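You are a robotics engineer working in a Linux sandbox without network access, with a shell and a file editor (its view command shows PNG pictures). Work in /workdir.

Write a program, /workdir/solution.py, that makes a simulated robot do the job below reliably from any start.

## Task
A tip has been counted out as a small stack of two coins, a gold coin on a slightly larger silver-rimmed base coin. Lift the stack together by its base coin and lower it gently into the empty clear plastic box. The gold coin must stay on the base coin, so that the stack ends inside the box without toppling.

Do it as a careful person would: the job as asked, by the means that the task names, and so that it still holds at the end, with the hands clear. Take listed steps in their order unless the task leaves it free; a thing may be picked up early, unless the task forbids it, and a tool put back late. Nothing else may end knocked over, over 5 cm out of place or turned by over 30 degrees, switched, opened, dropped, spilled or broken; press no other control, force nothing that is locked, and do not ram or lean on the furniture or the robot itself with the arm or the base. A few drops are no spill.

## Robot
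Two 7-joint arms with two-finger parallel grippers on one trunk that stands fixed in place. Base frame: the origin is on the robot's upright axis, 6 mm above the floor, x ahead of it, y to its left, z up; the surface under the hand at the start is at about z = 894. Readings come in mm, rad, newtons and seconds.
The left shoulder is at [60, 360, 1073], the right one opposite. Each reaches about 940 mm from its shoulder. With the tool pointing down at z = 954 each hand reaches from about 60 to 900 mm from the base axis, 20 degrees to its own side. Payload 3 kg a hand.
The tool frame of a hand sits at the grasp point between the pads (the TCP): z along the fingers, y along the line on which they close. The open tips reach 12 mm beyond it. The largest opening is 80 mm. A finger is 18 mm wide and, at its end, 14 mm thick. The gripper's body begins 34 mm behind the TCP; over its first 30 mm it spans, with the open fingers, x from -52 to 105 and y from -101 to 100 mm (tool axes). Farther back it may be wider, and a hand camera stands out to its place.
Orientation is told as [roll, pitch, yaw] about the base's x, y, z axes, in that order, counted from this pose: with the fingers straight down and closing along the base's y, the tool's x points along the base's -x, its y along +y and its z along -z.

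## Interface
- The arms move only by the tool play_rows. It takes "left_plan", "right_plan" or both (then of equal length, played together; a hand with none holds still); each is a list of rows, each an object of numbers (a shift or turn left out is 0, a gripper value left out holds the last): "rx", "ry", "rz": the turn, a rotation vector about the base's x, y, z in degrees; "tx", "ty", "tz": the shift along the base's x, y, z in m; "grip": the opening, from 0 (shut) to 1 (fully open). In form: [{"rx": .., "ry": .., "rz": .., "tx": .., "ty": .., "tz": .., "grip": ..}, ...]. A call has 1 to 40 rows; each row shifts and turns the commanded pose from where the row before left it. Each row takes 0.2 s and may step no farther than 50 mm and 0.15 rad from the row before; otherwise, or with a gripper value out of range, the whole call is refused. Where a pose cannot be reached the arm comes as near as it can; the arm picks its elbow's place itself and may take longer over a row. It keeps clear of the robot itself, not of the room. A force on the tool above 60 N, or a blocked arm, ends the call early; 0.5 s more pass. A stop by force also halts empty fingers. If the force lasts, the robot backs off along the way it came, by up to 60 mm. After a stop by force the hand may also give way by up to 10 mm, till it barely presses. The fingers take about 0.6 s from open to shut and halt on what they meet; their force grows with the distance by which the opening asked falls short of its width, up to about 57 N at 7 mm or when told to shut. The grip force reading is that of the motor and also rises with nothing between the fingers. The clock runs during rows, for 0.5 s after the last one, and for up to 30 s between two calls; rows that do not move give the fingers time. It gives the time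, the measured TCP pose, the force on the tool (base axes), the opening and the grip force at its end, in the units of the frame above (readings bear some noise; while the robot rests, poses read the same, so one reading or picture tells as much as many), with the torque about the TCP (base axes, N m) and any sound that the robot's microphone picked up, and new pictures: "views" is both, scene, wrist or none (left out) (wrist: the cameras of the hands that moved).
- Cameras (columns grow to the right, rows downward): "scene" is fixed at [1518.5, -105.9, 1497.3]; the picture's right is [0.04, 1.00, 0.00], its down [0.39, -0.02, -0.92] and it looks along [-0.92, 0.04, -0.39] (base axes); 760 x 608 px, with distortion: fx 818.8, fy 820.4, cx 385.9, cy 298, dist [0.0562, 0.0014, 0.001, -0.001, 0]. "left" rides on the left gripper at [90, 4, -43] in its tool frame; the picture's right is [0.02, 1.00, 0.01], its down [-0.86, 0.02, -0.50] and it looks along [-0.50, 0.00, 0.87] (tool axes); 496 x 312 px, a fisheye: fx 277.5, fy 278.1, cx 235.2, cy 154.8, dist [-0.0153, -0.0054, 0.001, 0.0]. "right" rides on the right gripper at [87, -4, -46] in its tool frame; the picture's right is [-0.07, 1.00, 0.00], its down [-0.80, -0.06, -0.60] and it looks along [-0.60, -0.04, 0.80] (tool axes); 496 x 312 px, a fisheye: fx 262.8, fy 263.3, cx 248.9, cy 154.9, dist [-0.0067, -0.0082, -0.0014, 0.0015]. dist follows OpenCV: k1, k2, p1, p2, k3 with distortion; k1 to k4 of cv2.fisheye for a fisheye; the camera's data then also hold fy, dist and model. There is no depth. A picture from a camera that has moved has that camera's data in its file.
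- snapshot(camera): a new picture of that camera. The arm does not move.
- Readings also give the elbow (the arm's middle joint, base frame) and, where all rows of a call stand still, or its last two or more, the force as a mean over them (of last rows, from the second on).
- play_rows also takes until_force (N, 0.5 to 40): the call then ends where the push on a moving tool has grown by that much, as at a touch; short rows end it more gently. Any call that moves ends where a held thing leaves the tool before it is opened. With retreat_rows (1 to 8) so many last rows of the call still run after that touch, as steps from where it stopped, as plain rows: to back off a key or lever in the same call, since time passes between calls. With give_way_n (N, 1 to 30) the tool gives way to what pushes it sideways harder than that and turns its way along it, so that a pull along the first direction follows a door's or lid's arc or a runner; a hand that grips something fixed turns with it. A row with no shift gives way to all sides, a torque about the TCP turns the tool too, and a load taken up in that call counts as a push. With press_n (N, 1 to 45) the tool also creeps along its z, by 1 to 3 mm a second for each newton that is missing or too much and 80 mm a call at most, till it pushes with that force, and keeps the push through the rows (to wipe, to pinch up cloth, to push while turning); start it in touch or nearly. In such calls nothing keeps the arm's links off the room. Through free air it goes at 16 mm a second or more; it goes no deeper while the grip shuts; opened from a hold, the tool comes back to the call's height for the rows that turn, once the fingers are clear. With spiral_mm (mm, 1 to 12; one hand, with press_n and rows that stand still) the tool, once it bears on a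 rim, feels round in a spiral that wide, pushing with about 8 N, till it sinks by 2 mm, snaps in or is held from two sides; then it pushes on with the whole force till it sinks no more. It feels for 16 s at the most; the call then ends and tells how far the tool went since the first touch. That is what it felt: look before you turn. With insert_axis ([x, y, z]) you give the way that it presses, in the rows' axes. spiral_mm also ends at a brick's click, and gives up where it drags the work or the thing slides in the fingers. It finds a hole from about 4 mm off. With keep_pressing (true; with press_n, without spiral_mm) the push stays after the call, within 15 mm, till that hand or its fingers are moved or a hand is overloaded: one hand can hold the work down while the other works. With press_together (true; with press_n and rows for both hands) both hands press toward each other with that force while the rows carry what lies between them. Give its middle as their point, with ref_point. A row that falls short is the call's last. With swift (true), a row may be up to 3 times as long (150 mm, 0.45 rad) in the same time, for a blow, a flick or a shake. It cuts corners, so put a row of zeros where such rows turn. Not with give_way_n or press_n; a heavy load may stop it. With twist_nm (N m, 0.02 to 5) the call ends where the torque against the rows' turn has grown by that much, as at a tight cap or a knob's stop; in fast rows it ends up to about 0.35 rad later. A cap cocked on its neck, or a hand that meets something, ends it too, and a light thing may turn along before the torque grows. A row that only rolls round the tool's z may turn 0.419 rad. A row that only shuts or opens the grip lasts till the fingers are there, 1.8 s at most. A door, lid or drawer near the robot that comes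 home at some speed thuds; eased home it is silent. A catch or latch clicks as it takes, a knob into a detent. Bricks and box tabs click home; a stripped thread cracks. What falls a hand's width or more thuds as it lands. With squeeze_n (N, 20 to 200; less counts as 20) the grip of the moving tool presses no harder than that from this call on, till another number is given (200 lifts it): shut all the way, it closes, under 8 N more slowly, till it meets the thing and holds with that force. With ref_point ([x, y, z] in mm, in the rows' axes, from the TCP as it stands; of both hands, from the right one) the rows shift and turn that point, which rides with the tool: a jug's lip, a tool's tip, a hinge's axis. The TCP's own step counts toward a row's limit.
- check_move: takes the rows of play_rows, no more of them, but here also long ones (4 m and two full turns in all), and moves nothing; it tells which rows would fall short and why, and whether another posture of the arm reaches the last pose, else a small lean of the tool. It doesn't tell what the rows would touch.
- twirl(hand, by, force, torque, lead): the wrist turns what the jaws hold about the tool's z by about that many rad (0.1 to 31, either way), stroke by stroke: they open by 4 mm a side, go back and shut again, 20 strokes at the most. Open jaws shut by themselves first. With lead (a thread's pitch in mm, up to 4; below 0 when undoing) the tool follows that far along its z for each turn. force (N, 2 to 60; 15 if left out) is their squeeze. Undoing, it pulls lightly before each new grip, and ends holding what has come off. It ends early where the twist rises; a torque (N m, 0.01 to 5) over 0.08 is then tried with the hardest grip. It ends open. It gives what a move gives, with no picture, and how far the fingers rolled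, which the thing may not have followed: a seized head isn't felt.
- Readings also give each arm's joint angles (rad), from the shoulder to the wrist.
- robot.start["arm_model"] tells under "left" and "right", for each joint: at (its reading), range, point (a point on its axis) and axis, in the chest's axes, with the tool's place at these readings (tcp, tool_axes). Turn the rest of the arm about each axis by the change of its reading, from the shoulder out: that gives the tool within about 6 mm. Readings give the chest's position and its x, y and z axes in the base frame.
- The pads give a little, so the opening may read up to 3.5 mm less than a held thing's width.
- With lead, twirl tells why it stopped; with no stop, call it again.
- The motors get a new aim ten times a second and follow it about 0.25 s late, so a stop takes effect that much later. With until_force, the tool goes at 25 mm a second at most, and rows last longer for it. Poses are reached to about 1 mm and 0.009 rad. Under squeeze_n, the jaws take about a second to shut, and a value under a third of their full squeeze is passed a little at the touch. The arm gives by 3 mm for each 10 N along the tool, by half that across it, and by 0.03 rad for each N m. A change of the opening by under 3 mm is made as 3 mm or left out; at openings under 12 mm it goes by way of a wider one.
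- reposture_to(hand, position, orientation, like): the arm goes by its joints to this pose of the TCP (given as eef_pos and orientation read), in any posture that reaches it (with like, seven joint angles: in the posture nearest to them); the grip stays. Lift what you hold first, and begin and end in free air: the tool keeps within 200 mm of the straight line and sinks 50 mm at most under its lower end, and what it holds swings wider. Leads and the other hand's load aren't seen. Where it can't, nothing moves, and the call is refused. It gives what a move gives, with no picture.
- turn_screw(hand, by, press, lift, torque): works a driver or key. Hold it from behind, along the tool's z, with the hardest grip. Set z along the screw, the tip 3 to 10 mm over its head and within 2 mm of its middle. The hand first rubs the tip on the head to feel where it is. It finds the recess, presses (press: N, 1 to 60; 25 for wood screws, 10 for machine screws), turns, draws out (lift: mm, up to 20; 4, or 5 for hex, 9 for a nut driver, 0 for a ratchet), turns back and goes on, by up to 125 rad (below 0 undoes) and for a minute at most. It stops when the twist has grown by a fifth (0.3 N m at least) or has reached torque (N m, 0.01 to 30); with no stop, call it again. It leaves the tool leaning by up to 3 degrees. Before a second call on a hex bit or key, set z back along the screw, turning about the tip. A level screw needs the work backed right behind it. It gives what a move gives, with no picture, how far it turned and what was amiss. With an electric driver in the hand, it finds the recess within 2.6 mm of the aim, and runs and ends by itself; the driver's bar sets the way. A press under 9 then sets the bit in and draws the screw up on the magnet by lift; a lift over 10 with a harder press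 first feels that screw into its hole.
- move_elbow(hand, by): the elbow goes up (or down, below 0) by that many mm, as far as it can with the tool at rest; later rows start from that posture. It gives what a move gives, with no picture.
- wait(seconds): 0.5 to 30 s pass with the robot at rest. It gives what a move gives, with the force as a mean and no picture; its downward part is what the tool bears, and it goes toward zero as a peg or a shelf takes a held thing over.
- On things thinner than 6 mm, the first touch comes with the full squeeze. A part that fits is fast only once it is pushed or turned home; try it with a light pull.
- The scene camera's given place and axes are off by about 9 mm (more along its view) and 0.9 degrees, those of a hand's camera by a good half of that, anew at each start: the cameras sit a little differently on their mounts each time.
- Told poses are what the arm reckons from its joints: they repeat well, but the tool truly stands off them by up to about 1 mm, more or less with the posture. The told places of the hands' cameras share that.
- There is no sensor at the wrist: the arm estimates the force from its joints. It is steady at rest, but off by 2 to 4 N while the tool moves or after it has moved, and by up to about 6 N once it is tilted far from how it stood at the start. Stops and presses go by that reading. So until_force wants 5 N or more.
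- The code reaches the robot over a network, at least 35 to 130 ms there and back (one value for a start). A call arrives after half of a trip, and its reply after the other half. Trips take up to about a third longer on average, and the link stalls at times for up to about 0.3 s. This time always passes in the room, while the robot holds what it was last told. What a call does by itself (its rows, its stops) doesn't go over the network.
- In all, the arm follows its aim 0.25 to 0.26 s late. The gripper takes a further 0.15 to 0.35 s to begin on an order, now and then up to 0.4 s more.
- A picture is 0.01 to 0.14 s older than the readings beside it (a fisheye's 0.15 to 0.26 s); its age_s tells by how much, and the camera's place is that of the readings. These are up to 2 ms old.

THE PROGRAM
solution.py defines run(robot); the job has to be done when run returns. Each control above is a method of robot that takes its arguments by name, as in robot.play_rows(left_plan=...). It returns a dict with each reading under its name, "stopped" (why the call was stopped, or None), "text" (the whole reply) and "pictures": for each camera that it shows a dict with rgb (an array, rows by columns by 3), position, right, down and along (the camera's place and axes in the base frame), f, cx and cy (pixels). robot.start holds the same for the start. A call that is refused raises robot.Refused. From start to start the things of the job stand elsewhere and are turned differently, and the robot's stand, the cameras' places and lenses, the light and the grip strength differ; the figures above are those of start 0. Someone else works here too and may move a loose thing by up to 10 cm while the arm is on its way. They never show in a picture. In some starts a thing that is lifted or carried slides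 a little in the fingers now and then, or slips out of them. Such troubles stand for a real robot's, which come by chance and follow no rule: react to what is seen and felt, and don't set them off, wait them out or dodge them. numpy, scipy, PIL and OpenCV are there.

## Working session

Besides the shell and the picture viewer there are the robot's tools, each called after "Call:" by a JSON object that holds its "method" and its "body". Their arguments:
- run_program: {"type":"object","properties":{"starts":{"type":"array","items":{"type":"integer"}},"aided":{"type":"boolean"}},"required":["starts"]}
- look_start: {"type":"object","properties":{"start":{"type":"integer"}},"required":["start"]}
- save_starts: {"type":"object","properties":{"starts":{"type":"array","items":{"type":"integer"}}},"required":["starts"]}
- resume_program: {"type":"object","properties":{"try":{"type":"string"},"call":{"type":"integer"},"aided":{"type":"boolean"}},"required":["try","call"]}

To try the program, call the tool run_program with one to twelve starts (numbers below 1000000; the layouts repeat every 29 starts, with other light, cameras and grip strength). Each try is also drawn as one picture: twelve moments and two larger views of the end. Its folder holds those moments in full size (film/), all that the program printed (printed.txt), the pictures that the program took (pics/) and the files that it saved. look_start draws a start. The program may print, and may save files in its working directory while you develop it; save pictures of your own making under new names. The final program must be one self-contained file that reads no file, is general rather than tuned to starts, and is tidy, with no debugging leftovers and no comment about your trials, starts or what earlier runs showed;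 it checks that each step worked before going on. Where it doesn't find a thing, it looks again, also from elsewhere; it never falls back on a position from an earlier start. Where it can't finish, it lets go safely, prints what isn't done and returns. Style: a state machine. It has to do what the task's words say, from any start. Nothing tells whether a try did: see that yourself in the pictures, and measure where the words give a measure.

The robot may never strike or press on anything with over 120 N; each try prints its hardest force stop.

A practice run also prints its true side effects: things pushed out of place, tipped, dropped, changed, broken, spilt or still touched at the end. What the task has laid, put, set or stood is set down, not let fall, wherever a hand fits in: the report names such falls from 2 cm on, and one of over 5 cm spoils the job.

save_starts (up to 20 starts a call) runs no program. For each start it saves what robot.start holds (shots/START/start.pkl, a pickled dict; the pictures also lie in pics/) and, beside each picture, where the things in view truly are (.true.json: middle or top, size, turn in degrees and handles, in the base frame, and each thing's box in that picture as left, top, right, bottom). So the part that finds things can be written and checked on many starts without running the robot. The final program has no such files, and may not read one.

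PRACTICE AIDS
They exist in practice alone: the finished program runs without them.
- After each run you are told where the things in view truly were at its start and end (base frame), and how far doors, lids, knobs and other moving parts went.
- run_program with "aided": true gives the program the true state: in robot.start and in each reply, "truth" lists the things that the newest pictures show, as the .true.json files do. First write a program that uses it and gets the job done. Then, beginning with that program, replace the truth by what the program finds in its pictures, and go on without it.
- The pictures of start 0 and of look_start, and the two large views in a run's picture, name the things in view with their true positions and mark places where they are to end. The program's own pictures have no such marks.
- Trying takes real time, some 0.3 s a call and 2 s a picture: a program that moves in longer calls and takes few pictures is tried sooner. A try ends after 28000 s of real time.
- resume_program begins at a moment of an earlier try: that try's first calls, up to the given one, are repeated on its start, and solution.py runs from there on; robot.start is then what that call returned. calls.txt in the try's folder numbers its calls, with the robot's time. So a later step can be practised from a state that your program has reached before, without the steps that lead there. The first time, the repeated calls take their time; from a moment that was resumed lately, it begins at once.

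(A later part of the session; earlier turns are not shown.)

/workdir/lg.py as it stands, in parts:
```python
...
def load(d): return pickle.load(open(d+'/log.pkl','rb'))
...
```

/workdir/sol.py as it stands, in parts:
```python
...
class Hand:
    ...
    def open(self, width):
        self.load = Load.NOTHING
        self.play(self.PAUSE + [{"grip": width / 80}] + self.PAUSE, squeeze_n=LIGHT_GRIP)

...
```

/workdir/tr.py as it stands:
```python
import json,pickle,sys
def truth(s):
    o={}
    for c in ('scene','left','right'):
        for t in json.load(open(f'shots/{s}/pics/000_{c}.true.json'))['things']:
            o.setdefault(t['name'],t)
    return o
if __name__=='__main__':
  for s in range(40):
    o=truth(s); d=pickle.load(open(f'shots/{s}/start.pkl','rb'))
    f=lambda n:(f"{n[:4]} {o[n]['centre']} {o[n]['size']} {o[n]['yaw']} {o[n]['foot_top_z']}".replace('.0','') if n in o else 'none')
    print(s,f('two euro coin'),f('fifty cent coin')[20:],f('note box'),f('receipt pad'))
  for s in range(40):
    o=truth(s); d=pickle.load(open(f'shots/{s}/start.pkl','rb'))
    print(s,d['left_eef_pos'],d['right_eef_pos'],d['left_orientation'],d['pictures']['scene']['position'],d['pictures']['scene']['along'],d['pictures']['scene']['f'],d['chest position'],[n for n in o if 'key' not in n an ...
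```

```bash
cd /workdir && sh dev.sh && cat harness.py lg.py pv.py replay.py && cat exp_in.py expbase.py && ls runs | tail -40 && ls shots | head -80
```

```text
# ---- development harness (not part of the final program)
import pickle, traceback, time
def _wrap(job, log):
    for st in State:
        n = st.name.lower()
        if hasattr(job, n):
            def mk(f, n):
                def g():
                    log.append(('state', n, None))
                    try: return f()
                    finally:
                        h = job.hand
                        log.append(('after', n, dict(gold=job.gold and job.gold.place.copy(), base=job.base and job.base.place.copy(), box=job.box and (job.box.pose, job.box.score), counter=job.counter, side=h and h.side, mount=h and h.mount.copy(), pos=h and h.reading('eef_pos'), yaw=h and h.yaw, w=h and h.reading('grip_width'), t=h and h.reply['t'], hints=(list(job.coin_hints), list(job.box_hints)))))
                return g
            setattr(job, n, mk(getattr(job, n), n))
class _Robot:
    def __init__(s, r, log): s.r, s.log, s.start, s.Refused = r, log, r.start, r.Refused
    def play_rows(s, **k):
        try: r = s.r.play_rows(**k)
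        except s.Refused as e: print('REFUSED', e); raise
        s.log.append(('call', k, r)); return r
def run(robot):
    log = [('start', None, robot.start)]
    job = Job(_Robot(robot, log))
    if 'inject' in globals(): inject(job, log)
    _wrap(job, log)
    try: job.run()
    finally:
        pickle.dump(log, open('log.pkl', 'wb'))
        ab = dict(survey='S', decide='', find_gold='g', find_base='e', find_box='b', approach='A', grip='G', carry='C', lower='L', release='R', finish='F')
        print(''.join(ab.get(n, '[%s]' % n) for k, n, _ in log if k == 'state'))
import pickle,sys,numpy as np
np.set_printoptions(precision=1,suppress=True,linewidth=200)
def load(d): return pickle.load(open(d+'/log.pkl','rb'))
if __name__=='__main__':
  mode=sys.argv[1]
  for d in sys.argv[2:]:
    print(d); n=0; cur=''
    for k,a,r in load(d):
        if k=='state': cur=a
        if k=='call':
            n+=1; s='left' if 'left_plan' in a else 'right'
            if mode=='all' or cur in mode.split(','):
                print('   ',n,'t%.1f'%r['t'],s[0],len(a[s+'_plan']),np.array(r[s+'_eef_pos']),np.degrees(r[s+'_orientation']),r[s+'_grip_width'],r[s+'_grip_force'],r[s+'_wrist_force'][2],'pic'*('views' in a),(r['stopped'] or '')[:50],[v for kk,v in r.items() if 'sound' in kk] or '')
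        if k=='after' and a!='decide':
            print(a,n,'t%.0f'%r['t'],*[f'{q}={r[q]}' for q in('gold','base') if r[q] is not None],'box=%s %.0fdeg %.2f'%(r['box'][0][[0,1,3]],np.degrees(r['box'][0][2]),r['box'][1]) if r['box'] and a in('find_box','carry','grip') else '','yaw %.0f w %.1f'%(np.degrees(r['yaw']),r['w']))
import sys,numpy as np,cv2
from PIL import Image
from lg import load
# pv.py out cols run:call,call ...
tiles=[]
for a in sys.argv[3:]:
    d,cs=a.split(':'); calls=[r for k,_,r in load('runs/'+d) if k=='call']
    for c in cs.split(','):
        for p in (calls[int(c)-1].get('pictures') or {}).values():
            im=np.array(p['rgb']); cv2.putText(im,d+' '+c,(4,14),0,.45,(255,0,255),1); tiles.append(im)
n=int(sys.argv[2])
while len(tiles)%n: tiles.append(tiles[0]*0)
Image.fromarray(np.vstack([np.hstack(tiles[i:i+n]) for i in range(0,len(tiles),n)])).save(sys.argv[1])
import pickle,sys,numpy as np
from lg import load
import sol
np.set_printoptions(precision=1,suppress=True,linewidth=200)
class Stop(BaseException): pass
class R:
    class Refused(Exception): pass
    def __init__(s,d,upto=None):
        L=load(d); s.start=L[0][2]; s.calls=[r for k,_,r in L if k=='call'][:upto]; s.n=0
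    def play_rows(s,**k):
        if s.n>=len(s.calls): raise Stop
        s.n+=1; return s.calls[s.n-1]
def job(d,until):
    j=sol.Job(R(d))
    def stop(): raise Stop
    setattr(j,until,stop)
    try: j.run()
    except Stop: pass
    return j
if __name__=='__main__':
  for d in sys.argv[1:]:
    j=job(d,'carry'); b=j.box
    c=sol.crowding(j.views,b.xy,b.rim-10); g=sol.finger_gaps(b,b.xy)
    idx=[i for i in range(1,len(g)-1) if g[i]>=g[i-1] and g[i]>g[i+1] and g[i]>4]
    print(d,b.xy,[(int(np.degrees(sol.YAWS[i])),round(float(g[i]),1),round(float(c[i]),1)) for i in idx])
def run(robot):
    x=X(robot); a=x.a; T=x.T
    th=np.radians(x.K['r']['yaw']+90)
    R=np.array([[np.cos(th),-np.sin(th)],[np.sin(th),np.cos(th)]])
    u=R@np.array([1,1])/2**.5; yaw=np.degrees(th)+45
    corner=lambda:np.array(x.K['r']['centre'][:2],float)+R@[-74,-52.5]
    x.pick(x.C,yaw)
    a.go([*a.pos[:2],T+21],yaw); x.upd(a.go([*(corner()+7*u),T+21],yaw,step=25,hold=1,views='wrist'))
    q=corner()+6.5*u+a.pos[:2]-x.C
    a.go([*q,T+18.5],yaw,hold=1)
    a.play([{'grip':.45},{'tx':0}])
    a.go([*(q-4.5*u),T+19],yaw); a.go([*(q-4.5*u),T+18-DEEP],yaw,step=2,hold=1,until_force=14)
    a.play([{'grip':0},{'tx':0}],squeeze_n=SQ)
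    a.go([*a.pos[:2],T+115],step=30)
    B=lambda:x.K['n']['centre'][:2]
    by=lambda:(x.K['n']['yaw'])%90-45
    x.upd(a.go([*B(),T+115],by(),hold=1,views='wrist'))
    a.go([*B(),T+112],by())
    a.go([*B(),T+59],by(),step=10)
    x.upd(a.go([*B(),T+48],by(),step=1,until_force=5,views='wrist'))
    pre='w%.1f d%.1f z%.1f'%(a.g('grip_width'),x.K['t']['centre'][2]-1.1-a.pos[2]+12,a.pos[2]-T)
    x.upd(a.play([{'tx':0},{'tx':0},{'grip':OP/80},{'tx':0},{'tx':0},{'tx':0}],squeeze_n=SQ,views='wrist'))
    print(pre,'OFF %.0f'%np.linalg.norm(x.G-x.C),x.K['f']['centre'][2]-x.K['t']['centre'][2],''.join(x.seen))
    a.go([*a.pos[:2],T+200])
    a.go([300,450,T+300],Rot.from_euler('x',60,degrees=True),views='wrist')
DEEP,SQ,OP=5,20,30
class X:
    def __init__(s,robot,side='left'):
        s.K={}; s.upd(robot.start); s.T=s.K['n']['foot_top_z'][0]
        s.a=Arm(robot,side); o=Arm(robot,'right' if side=='left' else 'left')
        o.go([380,-480 if side=='left' else 480,1250]); s.a.last=o.last
        s.upd(s.a.go([*s.C,s.T+150],-40,hold=1,views='wrist'))
    def upd(s,r):
        s.seen=set()
        for n in('two euro coin','fifty cent coin','note box','receipt pad'):
            t=truth(r,n) if r.get('truth') else None
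            if t: s.K[n[0]]=t; s.seen.add(n[0])
        LOG.clear(); return r
    C=property(lambda s:np.array(s.K['t']['centre'][:2],float))
    G=property(lambda s:np.array(s.K['f' if 'f' in s.K else 't']['centre'][:2],float))
    def pick(s,p,yaw,op=36,sq=20,views='none'):
        a=s.a; z=min(s.K['t']['foot_top_z'][0],s.K['f']['foot_top_z'][0])+12
        a.go([*p,z+12],yaw,grip=op,hold=1)
        a.go([*p,z+3],yaw,hold=1)
        for _ in range(3):
            a.go([*p,z-5],yaw,step=1,until_force=5)
            if a.pos[2]<z+1.2: break
        return s.upd(a.play([{'grip':0},{'tx':0}],squeeze_n=sq,views=views))
    def letgo(s,views='wrist'):
        s.upd(s.a.play([{'grip':.45},{'tx':0},{'tz':.012},{'tx':0}],views=views))
    def lookup(s):
        s.a.go([*s.a.pos[:2],s.T+150],grip=40)
        s.upd(s.a.go([*s.a.pos[:2],s.T+150],0,hold=1,views='wrist'))
    def restore(s,P,far=70):
        a=s.a; wrap=lambda y:(y+110)%180-110
        for _ in range(5):
            d=s.G-s.C; n=np.linalg.norm(d); ang=np.degrees(np.arctan2(d[1],d[0]))
            if max(np.linalg.norm(s.G-P),np.linalg.norm(s.C-P))>far: return False
            if s.K['f']['centre'][2]<s.K['t']['centre'][2]-1 and n<20: return False
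            if n>11:
                s.pick(s.G+d/n*4,wrap(ang))
                s.upd(a.go([*a.pos[:2],s.T+32],step=10,hold=1,views='wrist'))
                q=s.C+a.pos[:2]-s.G
                a.go([*q,s.T+25],step=10,hold=1); a.go([*q,s.T+8],step=1.5,until_force=5); s.letgo()
            elif n>3:
                s.pick((s.C+s.G)/2,wrap(ang+90),36+n); s.letgo()
            else: return True
        return False
013_start102
013_start103
013_start104
013_start105
014_start106
014_start107
014_start108
014_start109
014_start110
014_start111
015_start0
015_start1
015_start14
015_start17
015_start2
015_start25
016_start1
016_start17
016_start25
017_start14
017_start25
017_start43
017_start72
018_start14
018_start2914
018_start2943
018_start43
018_start72
019_start5814
019_start5846
019_start5872
019_start5904
019_start5930
019_start5962
019_start5988
019_start6020
019_start6046
019_start6078
019_start6104
019_start6136
0
1
10
11
12
13
14
15
16
17
18
19
2
20
21
22
23
24
25
26
27
28
29
3
30
31
32
33
34
35
36
37
38
39
4
5
6
7
8
9
```

View /workdir/start0/pics/000_scene.png

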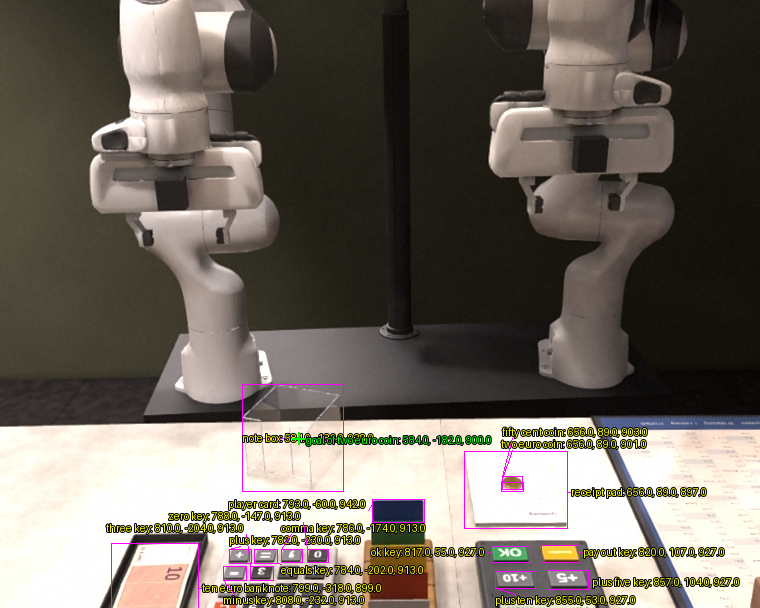

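```bash
cd /workdir && ls runs/019_start5846/pics runs/014_start110/pics | head -60; cat mont.py; cat data.py | head -40; python - <<'E'
import json,glob
for f in sorted(glob.glob('shots/0/pics/*.true.json'))[:1]:
    print(open(f).read()[:1500])
E
```

```text
runs/014_start110/pics:
000_left.json
000_left.png
000_right.json
000_right.png
000_scene.json
000_scene.png
003_right.json
003_right.png
004_right.json
004_right.png
006_right.json
006_right.png
007_right.json
007_right.png
009_right.json
009_right.png
010_right.json
010_right.png
016_right.json
016_right.png
019_right.json
019_right.png
021_right.json
021_right.png
026_right.json
026_right.png
028_right.json
028_right.png
029_right.json
029_right.png
030_right.json
030_right.png
035_right.json
035_right.png
036_right.json
036_right.png
037_right.json
037_right.png
039_right.json
039_right.png
040_right.json
040_right.png

runs/019_start5846/pics:
000_left.json
000_left.png
000_right.json
000_right.png
000_scene.json
000_scene.png
002_left.json
002_left.png
012_left.json
012_left.png
021_left.json
021_left.png
025_left.json
025_left.png
026_left.json
import sys
from PIL import Image, ImageDraw
out,cols,sc=sys.argv[1],int(sys.argv[2]),float(sys.argv[3]); fs=sys.argv[4:]
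ims=[Image.open(f).convert('RGB') for f in fs]
ims=[i.resize((int(i.width*sc),int(i.height*sc)),Image.LANCZOS) for i in ims]
w=max(i.width for i in ims);h=max(i.height for i in ims)
W=Image.new('RGB',(w*cols,h*((len(ims)+cols-1)//cols)))
for k,i in enumerate(ims):
    ImageDraw.Draw(i).text((3,3),fs[k].replace('runs/','').replace('pics/',''),fill=(255,0,255))
    W.paste(i,(w*(k%cols),h*(k//cols)))
W.save(out)
import pickle,glob,numpy as np
from tr import truth as T0
def frames(pat):
    for d in sorted(glob.glob(pat)):
        K={}
        for tag,side,r in pickle.load(open(d+'/log.pkl','rb')):
            for t in r.get('truth') or []: K[t['name']]=t
            if side and side in (r.get('pictures') or {}): yield d,tag.split()[0] if tag else '',side,r,dict(K)
def shots(S):
    for s in S: yield s,pickle.load(open(f'shots/{s}/start.pkl','rb')),T0(s)
{"time_s": 0.0, "things": [{"name": "two euro coin", "centre": [656.0, 89.0, 901.0], "size": [26.0, 26.0, 2.0], "yaw": -93.0, "tilt": 0, "foot_top_z": [900.0, 902.0]}, {"name": "note box", "centre": [584.0, -182.0, 938.0], "size": [92.0, 92.0, 88.0], "yaw": -24.0, "tilt": 0, "foot_top_z": [894.0, 982.0], "box": [-10, 38, 70, 131]}, {"name": "fifty cent coin", "centre": [656.0, 89.0, 903.0], "size": [24.0, 24.0, 2.0], "yaw": -93.0, "tilt": 0, "foot_top_z": [902.0, 905.0], "box": [181, 104, 197, 119]}, {"name": "receipt pad", "centre": [656.0, 89.0, 897.0], "size": [105.0, 148.0, 6.0], "yaw": -93.0, "tilt": 0, "foot_top_z": [894.0, 900.0], "box": [153, 61, 225, 153]}, {"name": "pay out key", "centre": [820.0, 107.0, 927.0], "handles": [[820.0, 107.0, 929.0]], "moves": "slides", "axis": [0.0, 0.0, -1.0], "now": -0.0, "shut_open": [0.0, 2.0], "box": [193, 197, 213, 209]}, {"name": "plus key", "centre": [782.0, -230.0, 913.0], "handles":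 [[782.0, -230.0, 915.0]], "moves": "slides", "axis": [0.0, 0.0, -1.0], "now": -0.0, "shut_open": [0.0, 2.0], "box": [42, 170, 52, 179]}, {"name": "ok key", "centre": [817.0, 55.0, 927.0], "handles": [[817.0, 55.0, 929.0]], "moves": "slides", "axis": [0.0, 0.0, -1.0], "now": -0.0, "shut_open": [0.0, 2.0], "box": [163, 196, 184, 208]}, {"name": "equals key", "centre": [784.0, -202.0, 913.0], "handles": [[784.0, -202.0, 915.0]], "moves": "slides", "axis": [0.0, 0.0, -1.0], "now": -0.0, "shut_open": [0.0, 2.0], "box": [51, 172, 62, 180]}, {"name": "te
```

```bash
cd /workdir && python lg.py all runs/014_start108
```

```text
runs/014_start108
    1 t7.6 r 9 [ 379.6 -479.4 1252.5] [0.1 0.  0. ] 79.9 0.0 0.8 pic  
survey 1 t0  yaw 0 w 79.9
    2 t10.2 l 10 [ 692.1   87.8 1130.1] [0.  0.1 0. ] 79.9 0.0 -0.2 pic  
    3 t12.4 l 8 [ 690.3   85.8 1090.3] [ 0.  -0.1 40.2] 79.9 0.0 -0.9 pic  
    4 t15.8 l 14 [ 692.5   89.2 1034.9] [  0.    0.3 -40.3] 79.9 0.1 0.3 pic  
    5 t19.2 l 14 [ 692.2   89.7 1035. ] [-0.1 -0.5 45.9] 79.9 0.1 -0.5 pic  
find_gold 5 t19 gold=[692.2  90.6 904.9]  yaw 46 w 79.9
    6 t22.3 l 12 [ 650.7  -85.2 1093.7] [  0.3   0.4 -23. ] 79.9 0.1 0.8 pic  
    7 t25.4 l 9 [ 658.7  -91.1 1064.8] [-0.1 -0.2 22.9] 79.9 0.1 -1.1 pic  
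find_box 7 t25 gold=[692.2  90.6 904.9] box=[658.1 -90.  892.9] 123deg 0.64 yaw 23 w 79.9
    8 t28.0 l 7 [ 692.2   90.7 1027.9] [-0.2  0.  18.4] 79.9 0.1 -0.4 pic  
    9 t32.2 l 5 [ 692.3   91.1 1027.7] [-0.1  0.  17.8] 41.0 0.1 -1.2   
    10 t33.4 l 3 [ 692.2   90.3 1028.8] [-0.1  0.  17.8] 41.0 0.0 -0.4   
    11 t34.4 l 2 [ 692.2   90.4 1028.8] [-0.1  0.  17.8] 41.0 0.0 -0.3 pic  
    12 t38.0 l 15 [692.3  90.3 968.2] [-0.1  0.  17.8] 41.0 0.0 0.4   
    13 t38.9 l 2 [692.3  90.3 968.3] [-0.1  0.  17.8] 41.0 0.2 0.4 pic  
    14 t41.5 l 10 [692.3  90.1 928.9] [ 0.3  0.1 17.9] 41.0 0.0 -1.2   
    15 t42.5 l 2 [692.4  90.1 929.2] [ 0.3  0.1 17.9] 41.0 0.1 -1.1 pic  
approach 15 t42 gold=[692.2  90.6 903. ]  yaw 18 w 41.0
    16 t45.5 l 34 [691.7  90.9 916.9] [ 0.2  0.1 17.9] 41.0 0.1 0.2  stopped in row 12 (left hand): the force on the to 
    17 t47.2 l 27 [691.8  91.  917. ] [-0.3 -0.2 17.9] 41.0 0.0 0.2  stopped in row 6 (left hand): the force on the too 
    18 t49.4 l 3 [691.9  90.6 917.2] [-0.4 -0.2 17.9] 23.7 35.9 -0.6   
grip 18 t49 gold=[692.2  90.6 903. ] box=[658.1 -90.2 897.5] 123deg 0.61 yaw 18 w 23.7
    19 t52.2 l 11 [ 658.   -90.5 1009.5] [ 0.   0.2 -9.7] 23.7 35.5 -0.8 pic  
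carry 19 t52 gold=[692.2  90.6 903. ] box=[658.9 -90.2 897.5] 123deg 0.48 yaw -10 w 23.7
    20 t54.6 l 8 [659.2 -89.3 957.1] [ 0.1 -0.3 -9.6] 23.7 35.7 -0.2 pic  
    21 t57.0 l 15 [659.1 -90.3 952.5] [ 0.1  0.2 -9.6] 23.7 36.6 1.1  stopped in row 9 (left hand): the force on the too 
lower 21 t57 gold=[692.2  90.6 903. ]  yaw -10 w 23.7
    22 t58.6 l 5 [659.  -90.3 952.5] [ 0.1  0.2 -9.7] 30.0 0.0 0.3   
release 22 t59  yaw -10 w 30.0
    23 t60.9 l 8 [ 640.8  -77.2 1127.6] [-0.2  0.1  0.1] 30.0 0.0 -0.3 pic  
    24 t63.1 l 8 [ 653.8  -85.7 1087. ] [ 0.4 -0.2 39.9] 30.0 0.1 0.4 pic  
    25 t66.3 l 13 [ 661.2  -89.9 1031.9] [ -0.2   0.  -40.1] 30.0 0.0 -1.8 pic  
    26 t69.7 l 14 [ 659.6  -89.9 1033.2] [-0.2 -0.1 45.7] 30.0 0.1 -0.9 pic  
find_gold 26 t70 gold=[660.  -89.3 902.6]  yaw 46 w 30.0
    27 t72.8 l 12 [ 650.6  -84.4 1097. ] [  0.2   0.1 -23.1] 30.0 0.1 -1.8 pic  
    28 t75.8 l 9 [ 657.8  -90.4 1067.7] [-0.1  0.1 23.2] 30.0 0.0 -1.1 pic  
find_box 28 t76 gold=[660.  -89.3 902.6] box=[658.6 -90.4 897.5] 123deg 0.65 yaw 23 w 30.0
    29 t78.0 l 5 [ 640.5  -78.  1127. ] [ 0.2 -0.1 -0.3] 30.0 0.0 0.2 pic  
finish 29 t78 gold=[660.  -89.3 902.6]  yaw -0 w 30.0
```

```bash
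cd /workdir && python mont.py v/m.png 3 1 runs/019_start{5846,5814,5872,5904,5930,5962}/pics/012_left.png && python pv.py v/m2.png 3 014_start108:2,4,5 014_start106:2,4,5 013_start105:2,4,5; python - <<'E'
import numpy as np
from tr import truth
for s in range(29):
    K=truth(s)
    try:
        p=K['receipt pad'];b=K['note box'];c=K['two euro coin']
        print(s,p['centre'],p['size'],p['yaw'],'box',b['centre'][:2],b['yaw'],'coin',np.array(c['centre'][:2])-p['centre'][:2])
    except KeyError as e: print(s,e)
print({k:(v['centre'],v.get('size')) for k,v in truth(0).items() if 'key' not in k})
E
```

```text
0 [656.0, 89.0, 897.0] [105.0, 148.0, 6.0] -93.0 box [584.0, -182.0] -24.0 coin [0. 0.]
1 [650.0, 129.0, 904.0] [105.0, 148.0, 6.0] -83.0 box [645.0, -56.0] 114.0 coin [0. 0.]
2 [678.0, 116.0, 910.0] [105.0, 148.0, 6.0] -83.0 box [589.0, -98.0] 57.0 coin [0. 0.]
3 [639.0, 101.0, 897.0] [105.0, 148.0, 6.0] -85.0 box [541.0, -61.0] 29.0 coin [0. 0.]
4 [674.0, 13.0, 907.0] [105.0, 148.0, 6.0] -95.0 box [548.0, -162.0] 179.0 coin [0. 0.]
5 'receipt pad'
6 [640.0, 45.0, 908.0] [105.0, 148.0, 6.0] -92.0 box [585.0, -132.0] -160.0 coin [0. 0.]
7 [628.0, 135.0, 906.0] [105.0, 148.0, 6.0] -87.0 box [675.0, 9.0] 101.0 coin [0. 0.]
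8 [649.0, -11.0, 906.0] [105.0, 148.0, 6.0] -96.0 box [548.0, -184.0] 99.0 coin [0. 0.]
9 'receipt pad'
10 [651.0, 82.0, 899.0] [105.0, 148.0, 6.0] -94.0 box [526.0, -155.0] -58.0 coin [0. 0.]
11 [636.0, 23.0, 902.0] [105.0, 148.0, 6.0] -94.0 box [516.0, -180.0] -95.0 coin [0. 0.]
12 [665.0, -17.0, 910.0] [105.0, 148.0, 6.0] -96.0 box [570.0, -257.0] -4.0 coin [0. 0.]
13 [697.0, 161.0, 908.0] [105.0, 148.0, 6.0] -83.0 box [722.0, -22.0] -136.0 coin [0. 0.]
14 [692.0, 72.0, 909.0] [105.0, 148.0, 6.0] -93.0 box [653.0, -225.0] 142.0 coin [0. 0.]
15 [622.0, 108.0, 912.0] [105.0, 148.0, 6.0] -85.0 box [595.0, -53.0] 39.0 coin [0. 0.]
16 [693.0, 49.0, 906.0] [105.0, 148.0, 6.0] -89.0 box [627.0, -187.0] 107.0 coin [0. 0.]
17 [658.0, 150.0, 899.0] [105.0, 148.0, 6.0] -85.0 box [565.0, -155.0] -83.0 coin [0. 0.]
18 [630.0, 98.0, 904.0] [105.0, 148.0, 6.0] -90.0 box [653.0, -55.0] -162.0 coin [0. 0.]
19 [631.0, 88.0, 895.0] [105.0, 148.0, 6.0] -85.0 box [673.0, -156.0] -155.0 coin [0. 0.]
20 'receipt pad'
21 [693.0, 90.0, 902.0] [105.0, 148.0, 6.0] -90.0 box [658.0, -91.0] 123.0 coin [0. 0.]
22 [655.0, 54.0, 894.0] [105.0, 148.0, 6.0] -95.0 box [640.0, -232.0] 150.0 coin [0. 0.]
23 [674.0, 51.0, 900.0] [105.0, 148.0, 6.0] -93.0 box [669.0, -188.0] 120.0 coin [0. 0.]
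24 [630.0, 54.0, 909.0] [105.0, 148.0, 6.0] -95.0 box [572.0, -71.0] 31.0 coin [0. 0.]
25 [668.0, 30.0, 901.0] [105.0, 148.0, 6.0] -97.0 box [672.0, -259.0] 6.0 coin [0. 0.]
26 [628.0, 58.0, 894.0] [105.0, 148.0, 6.0] -94.0 box [644.0, -97.0] -76.0 coin [0. 0.]
27 [684.0, 74.0, 894.0] [105.0, 148.0, 6.0] -90.0 box [684.0, -172.0] 128.0 coin [0. 0.]
28 [697.0, 22.0, 907.0] [105.0, 148.0, 6.0] -96.0 box [586.0, -118.0] -19.0 coin [0. 0.]
{'two euro coin': ([656.0, 89.0, 901.0], [26.0, 26.0, 2.0]), 'note box': ([584.0, -182.0, 938.0], [92.0, 92.0, 88.0]), 'fifty cent coin': ([656.0, 89.0, 903.0], [24.0, 24.0, 2.0]), 'receipt pad': ([656.0, 89.0, 897.0], [105.0, 148.0, 6.0]), 'ten euro banknote': ([799.0, -318.0, 899.0], None), 'player card': ([793.0, -60.0, 942.0], [54.0, 1.0, 86.0])}Traceback (most recent call last):
  File "/workdir/mont.py", line 4, in <module>
    ims=[Image.open(f).convert('RGB') for f in fs]
         ~~~~~~~~~~^^^
    fp = builtins.open(filename, "rb")
FileNotFoundError: [Errno 2] No such file or directory: 'runs/019_start5814/pics/012_left.png'
```

View /workdir/v/m.png

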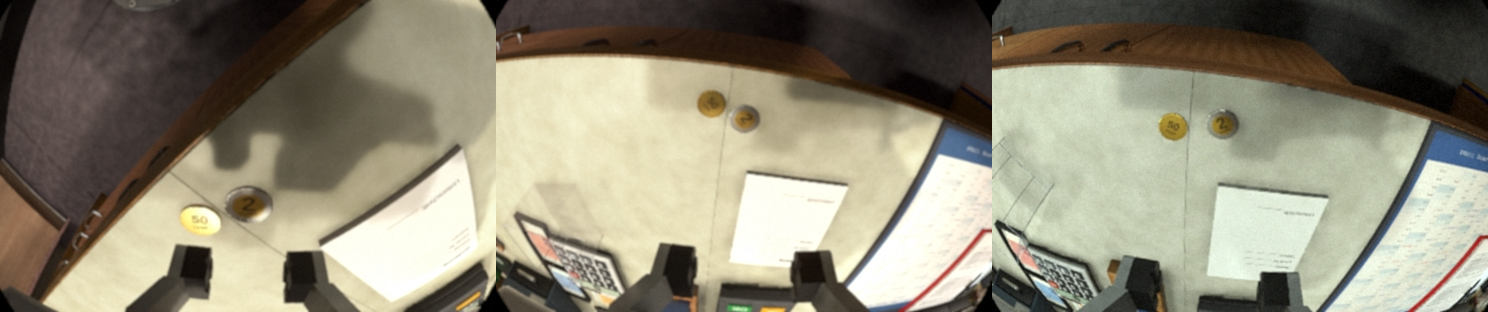

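View /workdir/v/m2.png

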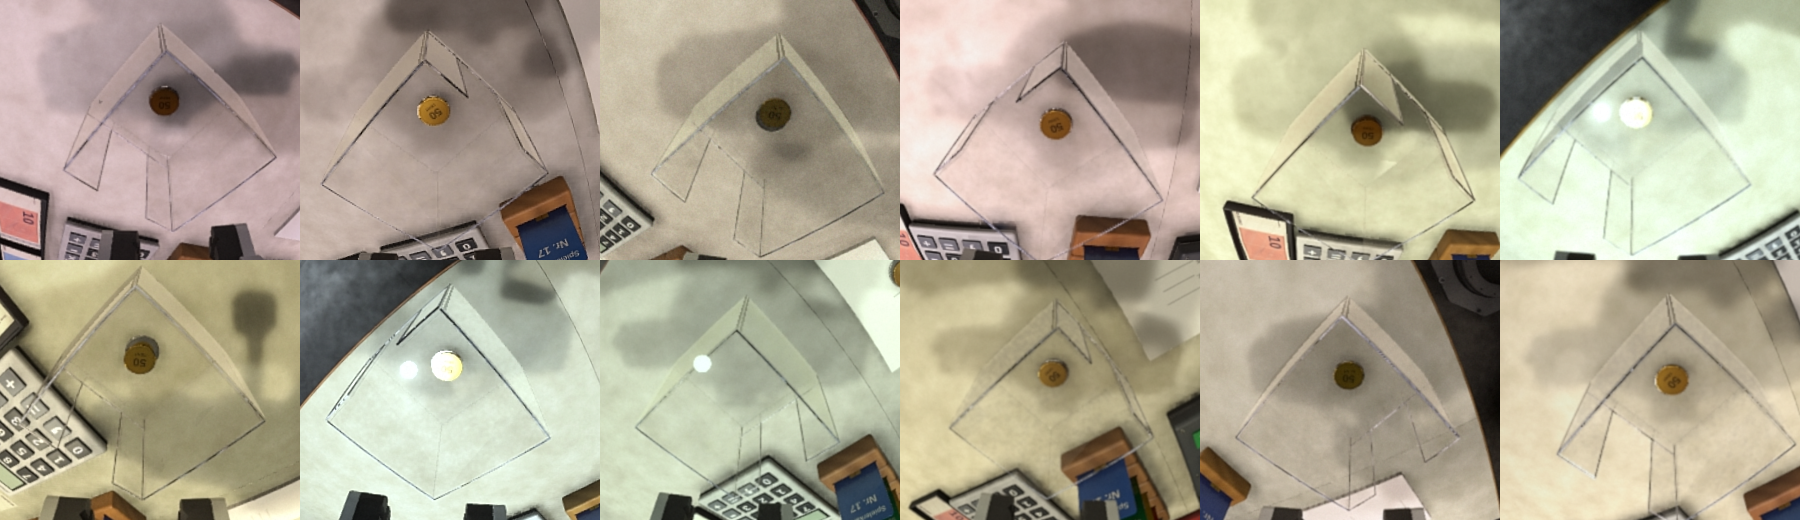

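```bash
cd /workdir && python mont.py v/m.png 3 1 $(for s in 5846 5814 5872 5904 5930 5962; do ls runs/019_start$s/pics/*_left.png | sed -n 3p; done) && python pv.py v/m2.png 3 014_start108:2,4,5 014_start106:2,4,5 013_start105:2,4,5
```

```text
(no output)
```

View /workdir/v/m.png

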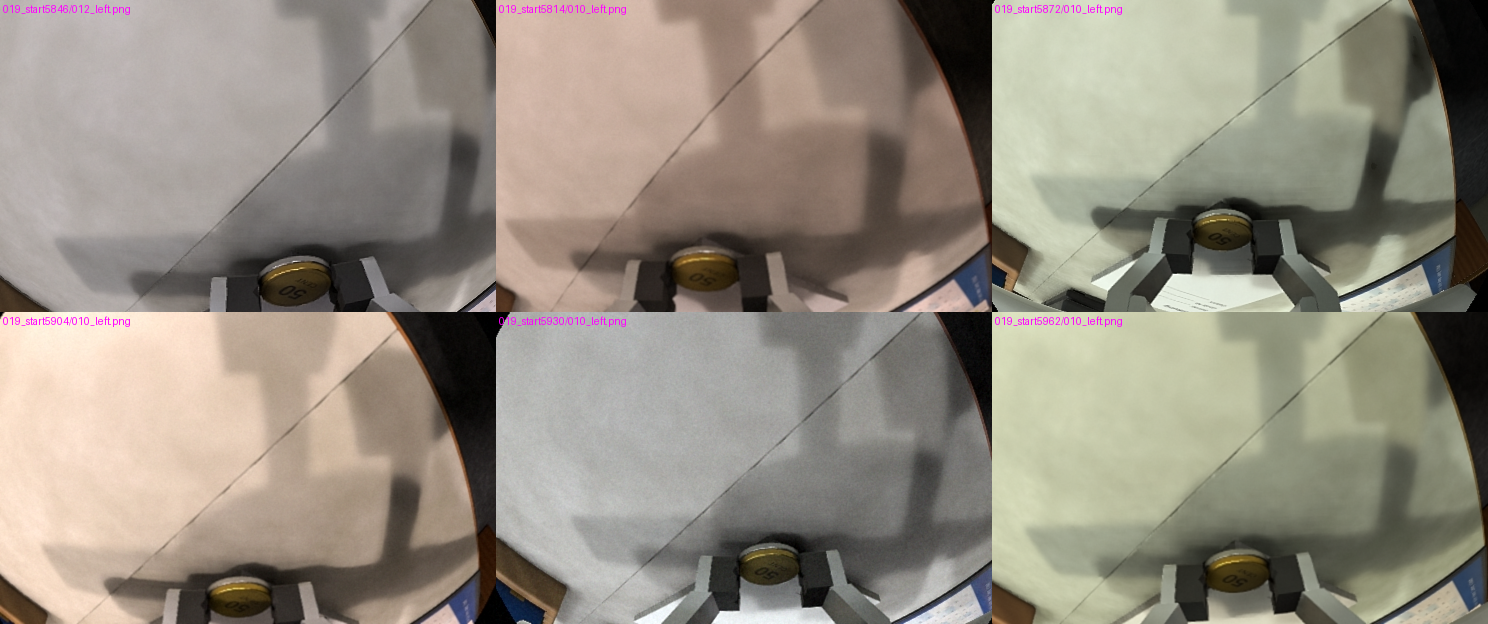

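View /workdir/v/m2.png

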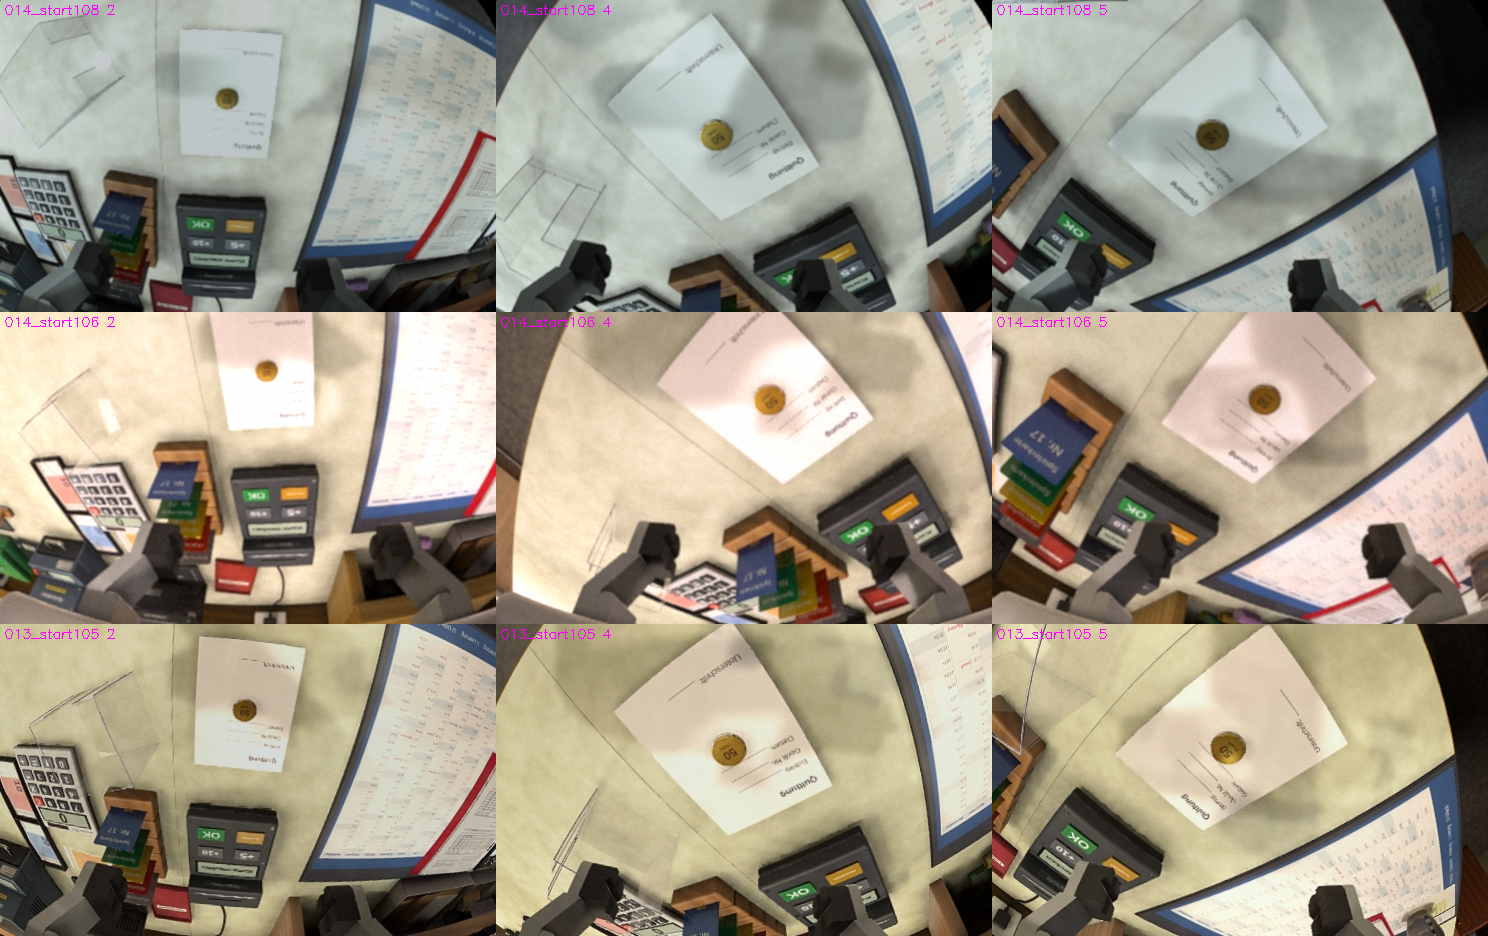

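```bash
cd /workdir && cat exp_hold.py exp_deep.py holds.py; for d in runs/015_* runs/016_*; do echo $d; head -c 900 $d/printed.txt; done
```

```text
def run(robot):
    x=X(robot); a=x.a; T=x.T; P=x.C; out=[]
    for i in range(24):
        sq=(200,35)[(i+int(P[0]))%2]
        if not x.restore(P): break
        if i: x.pick(x.C,-70); x.letgo('none')
        x.pick(x.C,0,sq=sq)
        w=float(a.g('grip_width')); f=float(a.g('grip_force')); t0=a.last['t']
        a.go([*a.pos[:2],T+80],step=25)
        for k in range(8):
            if a.g('grip_width')<w-.7: break
            a.go([P[0]+(-1)**k*30*(k<7),P[1],T+80],-15*(k%2==0),step=20)
        w2=float(a.g('grip_width'))
        out.append((sq,w,f,a.last['t']-t0,w2)); pickle.dump(out,open('hold.pkl','wb'))
        if w2<w-.7:
            if w2>21: a.go([*a.pos[:2],T+110]); x.upd(a.go([*a.pos[:2],T+110],hold=1,views='wrist')); q=x.C
            else: x.lookup(); continue
        else: q=P
        if np.linalg.norm(q-P)>70: break
        a.go([*q,T+26],0,step=15,hold=1); a.go([*q,T+8],0,step=1.5,until_force=5); x.letgo()
def run(robot):
    x=X(robot); a=x.a; T=x.T; out=[]
    for i in range(16):
        P=np.array(x.K['r']['centre'][:2],float)
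        if not x.restore(P,100): break
        if x.K['t']['centre'][2]<T+4: break
        th=np.radians(x.K['r'].get('turn',x.K['r'].get('yaw'))+90)
        R=np.array([[np.cos(th),-np.sin(th)],[np.sin(th),np.cos(th)]])
        P=np.array(x.K['r']['centre'][:2],float)
        corner=P+R@[-74,52.5]; u=R@np.array([1,-1])/2**.5; yaw=np.degrees(th)-45
        if i: x.pick(x.C,yaw+80); x.letgo('wrist')
        x.pick(x.C,yaw,sq=200)
        z=a.pos[2]
        a.go([*a.pos[:2],z+2.5],yaw); x.upd(a.go([*(corner+5.5*u),z+2.5],yaw,step=15,hold=1,views='wrist'))
        P=np.array(x.K['r']['centre'][:2],float); corner=P+R@[-74,52.5]
        q=corner+5.5*u+a.pos[:2]-x.C
        a.go([*q,z+.5],yaw,hold=1)
        a.play([{'grip':.45},{'tx':0}])
        a.go([*(q-4*u),z+.5],yaw); a.go([*(q-4*u),z-5],yaw,step=2,hold=1,until_force=8)
        x.upd(a.play([{'grip':0},{'tx':0}],squeeze_n=200,views='wrist'))
        w=float(a.g('grip_width')); f=float(a.g('grip_force')); t0=a.last['t']
        o=[(round(x.K['t']['centre'][2]-a.pos[2],1),x.K['t']['tilt'])]
        a.go([*a.pos[:2],T+80],step=25)
        for k in range(8):
            if a.g('grip_width')<w-.7: break
            x.upd(a.go([P[0]+(-1)**k*30*(k<7),P[1],T+80],yaw+15*(k%2==0),step=20,views='wrist' if k%2 else 'none'))
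            if k%2: o.append((round(x.K['t']['centre'][2]-a.pos[2],1),x.K['t']['tilt']))
        w2=float(a.g('grip_width'))
        out.append((200,w,f,a.last['t']-t0,w2,o)); pickle.dump(out,open('hold.pkl','wb'))
        if w2<w-.7:
            if w2>21: a.go([*a.pos[:2],T+110]); x.upd(a.go([*a.pos[:2],T+110],hold=1,views='wrist')); q=x.C
            else: x.lookup(); continue
        else: q=P
        if np.linalg.norm(q-P)>70: break
        a.go([*q,T+26],0,step=15,hold=1)
        if a.pos[2]>T+30: x.lookup(); continue
        a.go([*q,T+8],0,step=1.5,until_force=5); x.letgo()
import pickle,sys
for d in sys.argv[1:]:
    L=pickle.load(open(d+'/hold.pkl','rb'))
    print(d,len(L))
    for sq in sorted({l[0] for l in L}):
        M=[(i,l) for i,l in enumerate(L) if l[0]==sq]
        print('  ',sq,'w %.1f-%.1f f %.0f'%(min(l[1] for _,l in M),max(l[1] for _,l in M),M[0][1][2]),'held %.0f'%sum(l[3] for _,l in M),[(i,round(l[3]),l[4]) for i,l in M if l[4]<l[1]-.7])
runs/015_start0
Traceback (most recent call last):
  File "solution.py", line 91, in run
    a.go([*q,T+26],0,step=15,hold=1); a.go([*q,T+8],0,step=1.5,until_force=5); x.letgo()
                                      ~~~~^^^^^^^^^^^^^^^^^^^^^^^^^^^^^^^^^^^
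  File "solution.py", line 26, in go
    return s.play([dict(row) for _ in range(n)]+[{'tx':0.}]*hold,tag=tag+' ->'+str(np.round(p,1)),**k)
           ~~~~~~^^^^^^^^^^^^^^^^^^^^^^^^^^^^^^^^^^^^^^^^^^^^^^^^^^^^^^^^^^^^^^^^^^^^^^^^^^^^^^^^^^^^^
  File "solution.py", line 14, in play
    s.last=s.r.play_rows(**{s.side+'_plan':rows},**k)
           ~~~~~~~~~~~~~^^^^^^^^^^^^^^^^^^^^^^^^^^^^^
runs/015_start14
runs/015_start17
Traceback (most recent call last):
  File "solution.py", line 91, in run
    a.go([*q,T+26],0,step=15,hold=1); a.go([*q,T+8],0,step=1.5,until_force=5); x.letgo()
                                      ~~~~^^^^^^^^^^^^^^^^^^^^^^^^^^^^^^^^^^^
  File "solution.py", line 26, in go
    return s.play([dict(row) for _ in range(n)]+[{'tx':0.}]*hold,tag=tag+' ->'+str(np.round(p,1)),**k)
           ~~~~~~^^^^^^^^^^^^^^^^^^^^^^^^^^^^^^^^^^^^^^^^^^^^^^^^^^^^^^^^^^^^^^^^^^^^^^^^^^^^^^^^^^^^^
  File "solution.py", line 14, in play
    s.last=s.r.play_rows(**{s.side+'_plan':rows},**k)
           ~~~~~~~~~~~~~^^^^^^^^^^^^^^^^^^^^^^^^^^^^^
runs/015_start25
runs/016_start1
runs/016_start17
runs/016_start25
```

```bash
cd /workdir && python holds.py runs/015_* runs/016_*; python - <<'E'
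import pickle,glob
for d in sorted(glob.glob('runs/016_*')):
    print(d)
    for l in pickle.load(open(d+'/hold.pkl','rb')): print('  ',[(float(a),int(b)) for a,b in l[5]],l[4])
E
```

```text
runs/015_start0 18
   35 w 24.0-24.2 f 33 held 86 [(5, 4, 22.8), (17, 5, 22.8)]
   200 w 23.5-24.0 f 57 held 91 [(6, 2, 22.3)]
runs/015_start1 24
   35 w 24.1-24.1 f 34 held 100 [(1, 12, 22.6), (3, 9, 22.6), (5, 11, 22.6), (7, 2, 22.6), (13, 1, 22.6), (17, 2, 22.6), (21, 8, 22.6)]
   200 w 23.5-24.1 f 44 held 112 [(6, 3, 22.6), (10, 1, 22.6), (14, 5, 22.6)]
runs/015_start14 24
   35 w 23.7-24.2 f 32 held 135 []
   200 w 23.0-23.7 f 64 held 134 []
runs/015_start17 20
   35 w 24.2-24.4 f 20 held 76 [(1, 5, 22.8), (7, 8, 22.9), (11, 5, 22.8), (13, 3, 22.9), (17, 4, 22.8), (19, 8, 22.9)]
   200 w 24.2-24.4 f 20 held 62 [(0, 4, 23.0), (4, 1, 0.0), (6, 4, 0.0), (8, 8, 22.8), (12, 8, 22.7), (14, 4, 0.0), (16, 1, 23.6)]
runs/015_start2 24
   35 w 23.9-24.2 f 31 held 107 [(1, 2, 22.6), (3, 10, 22.6), (9, 5, 22.6), (11, 8, 22.6), (15, 6, 22.6), (19, 8, 22.9), (21, 10, 22.9)]
   200 w 22.9-23.9 f 53 held 129 [(16, 9, 22.3), (22, 5, 0.0)]
runs/015_start25 24
   35 w 24.2-24.4 f 24 held 114 [(9, 5, 22.9), (11, 11, 22.6), (13, 4, 22.9), (19, 6, 22.9)]
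   200 w 24.2-24.2 f 23 held 91 [(0, 9, 22.9), (2, 4, 0.0), (10, 6, 22.6), (12, 6, 22.9), (14, 2, 22.9), (16, 2, 22.9), (20, 6, 22.9)]
runs/016_start1 6
   200 w 0.0-24.4 f 44 held 72 []
runs/016_start17 8
   200 w 22.8-24.7 f 20 held 84 [(7, 1, 0.0)]
runs/016_start25 16
   200 w 24.2-24.7 f 23 held 188 [(1, 9, 22.9)]
runs/016_start1
   [(-6.3, 0), (-7.2, 0), (-8.4, 0), (-8.8, 1), (-8.5, 0)] 24.1
   [(-5.6, 0), (-6.0, 0), (-5.8, 0), (-6.0, 1), (-5.2, 0)] 23.5
   [(-6.4, 0), (-9.3, 0), (-11.7, 0), (-11.7, 0), (-11.6, 1)] 24.1
   [(-6.4, 0), (-5.7, 2), (-6.0, 2), (-5.8, 2), (-6.2, 2)] 24.1
   [(-6.4, 1), (-6.7, 1), (-6.0, 1), (-6.4, 1), (-5.8, 1)] 23.8
   [(-17.3, 0), (-77.9, 0), (-78.1, 0), (-79.0, 0), (-79.2, 0)] 0.0
runs/016_start17
   [(-7.2, 1), (-7.4, 1), (-7.6, 1), (-7.2, 1), (-8.0, 1)] 24.4
   [(-6.5, 0), (-7.8, 0), (-7.8, 0), (-7.7, 1), (-7.7, 0)] 24.3
   [(-6.4, 0), (-6.8, 0), (-8.4, 0), (-8.1, 0), (-8.3, 0)] 24.3
   [(-7.2, 0), (-8.0, 1), (-9.8, 1), (-10.7, 1), (-10.8, 1)] 24.3
   [(-6.3, 0), (-7.9, 0), (-8.7, 0), (-8.6, 1), (-10.3, 0)] 24.3
   [(-6.5, 0), (-6.7, 0), (-6.7, 0), (-7.4, 0), (-8.2, 0)] 24.3
   [(-7.3, 1), (-10.2, 1), (-10.7, 1), (-10.6, 1), (-10.3, 1)] 24.3
   [(-6.0, 0)] 0.0
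runs/016_start25
   [(-5.8, 0), (-6.8, 0), (-6.7, 0), (-6.0, 1), (-6.5, 0)] 24.7
   [(-5.8, 0), (-11.6, 1), (-11.9, 1), (-72.4, 0)] 22.9
   [(-4.9, 0), (-5.4, 0), (-5.3, 0), (-4.9, 0), (-5.1, 0)] 24.2
   [(-5.8, 0), (-6.6, 0), (-6.7, 1), (-9.3, 2), (-9.2, 1)] 24.2
   [(-5.2, 0), (-5.2, 1), (-5.3, 0), (-5.2, 0), (-5.9, 1)] 24.2
   [(-6.0, 0), (-6.2, 0), (-6.1, 0), (-6.7, 0), (-6.2, 0)] 24.7
   [(-6.1, 0), (-6.8, 0), (-6.8, 0), (-9.9, 0), (-9.7, 0)] 24.2
   [(-6.3, 0), (-6.6, 0), (-7.0, 0), (-6.8, 0), (-6.4, 0)] 24.7
   [(-4.8, 0), (-5.5, 0), (-5.4, 0), (-5.5, 0), (-5.7, 1)] 24.2
   [(-6.2, 0), (-6.5, 0), (-6.9, 1), (-6.7, 0), (-7.1, 0)] 24.7
   [(-6.1, 0), (-6.8, 0), (-7.0, 0), (-6.0, 0), (-9.2, 0)] 24.2
   [(-5.3, 0), (-5.8, 0), (-6.3, 0), (-6.0, 0), (-5.7, 0)] 24.7
   [(-5.3, 0), (-5.7, 0), (-6.1, 0), (-6.2, 0), (-5.4, 0)] 24.7
   [(-6.2, 0), (-6.5, 0), (-7.1, 0), (-6.5, 0), (-10.2, 0)] 24.2
   [(-5.1, 0), (-5.6, 1), (-5.6, 0), (-5.2, 1), (-5.3, 0)] 24.2
   [(-5.2, 0), (-5.0, 0), (-5.1, 0), (-5.1, 0), (-5.1, 0)] 24.2
```

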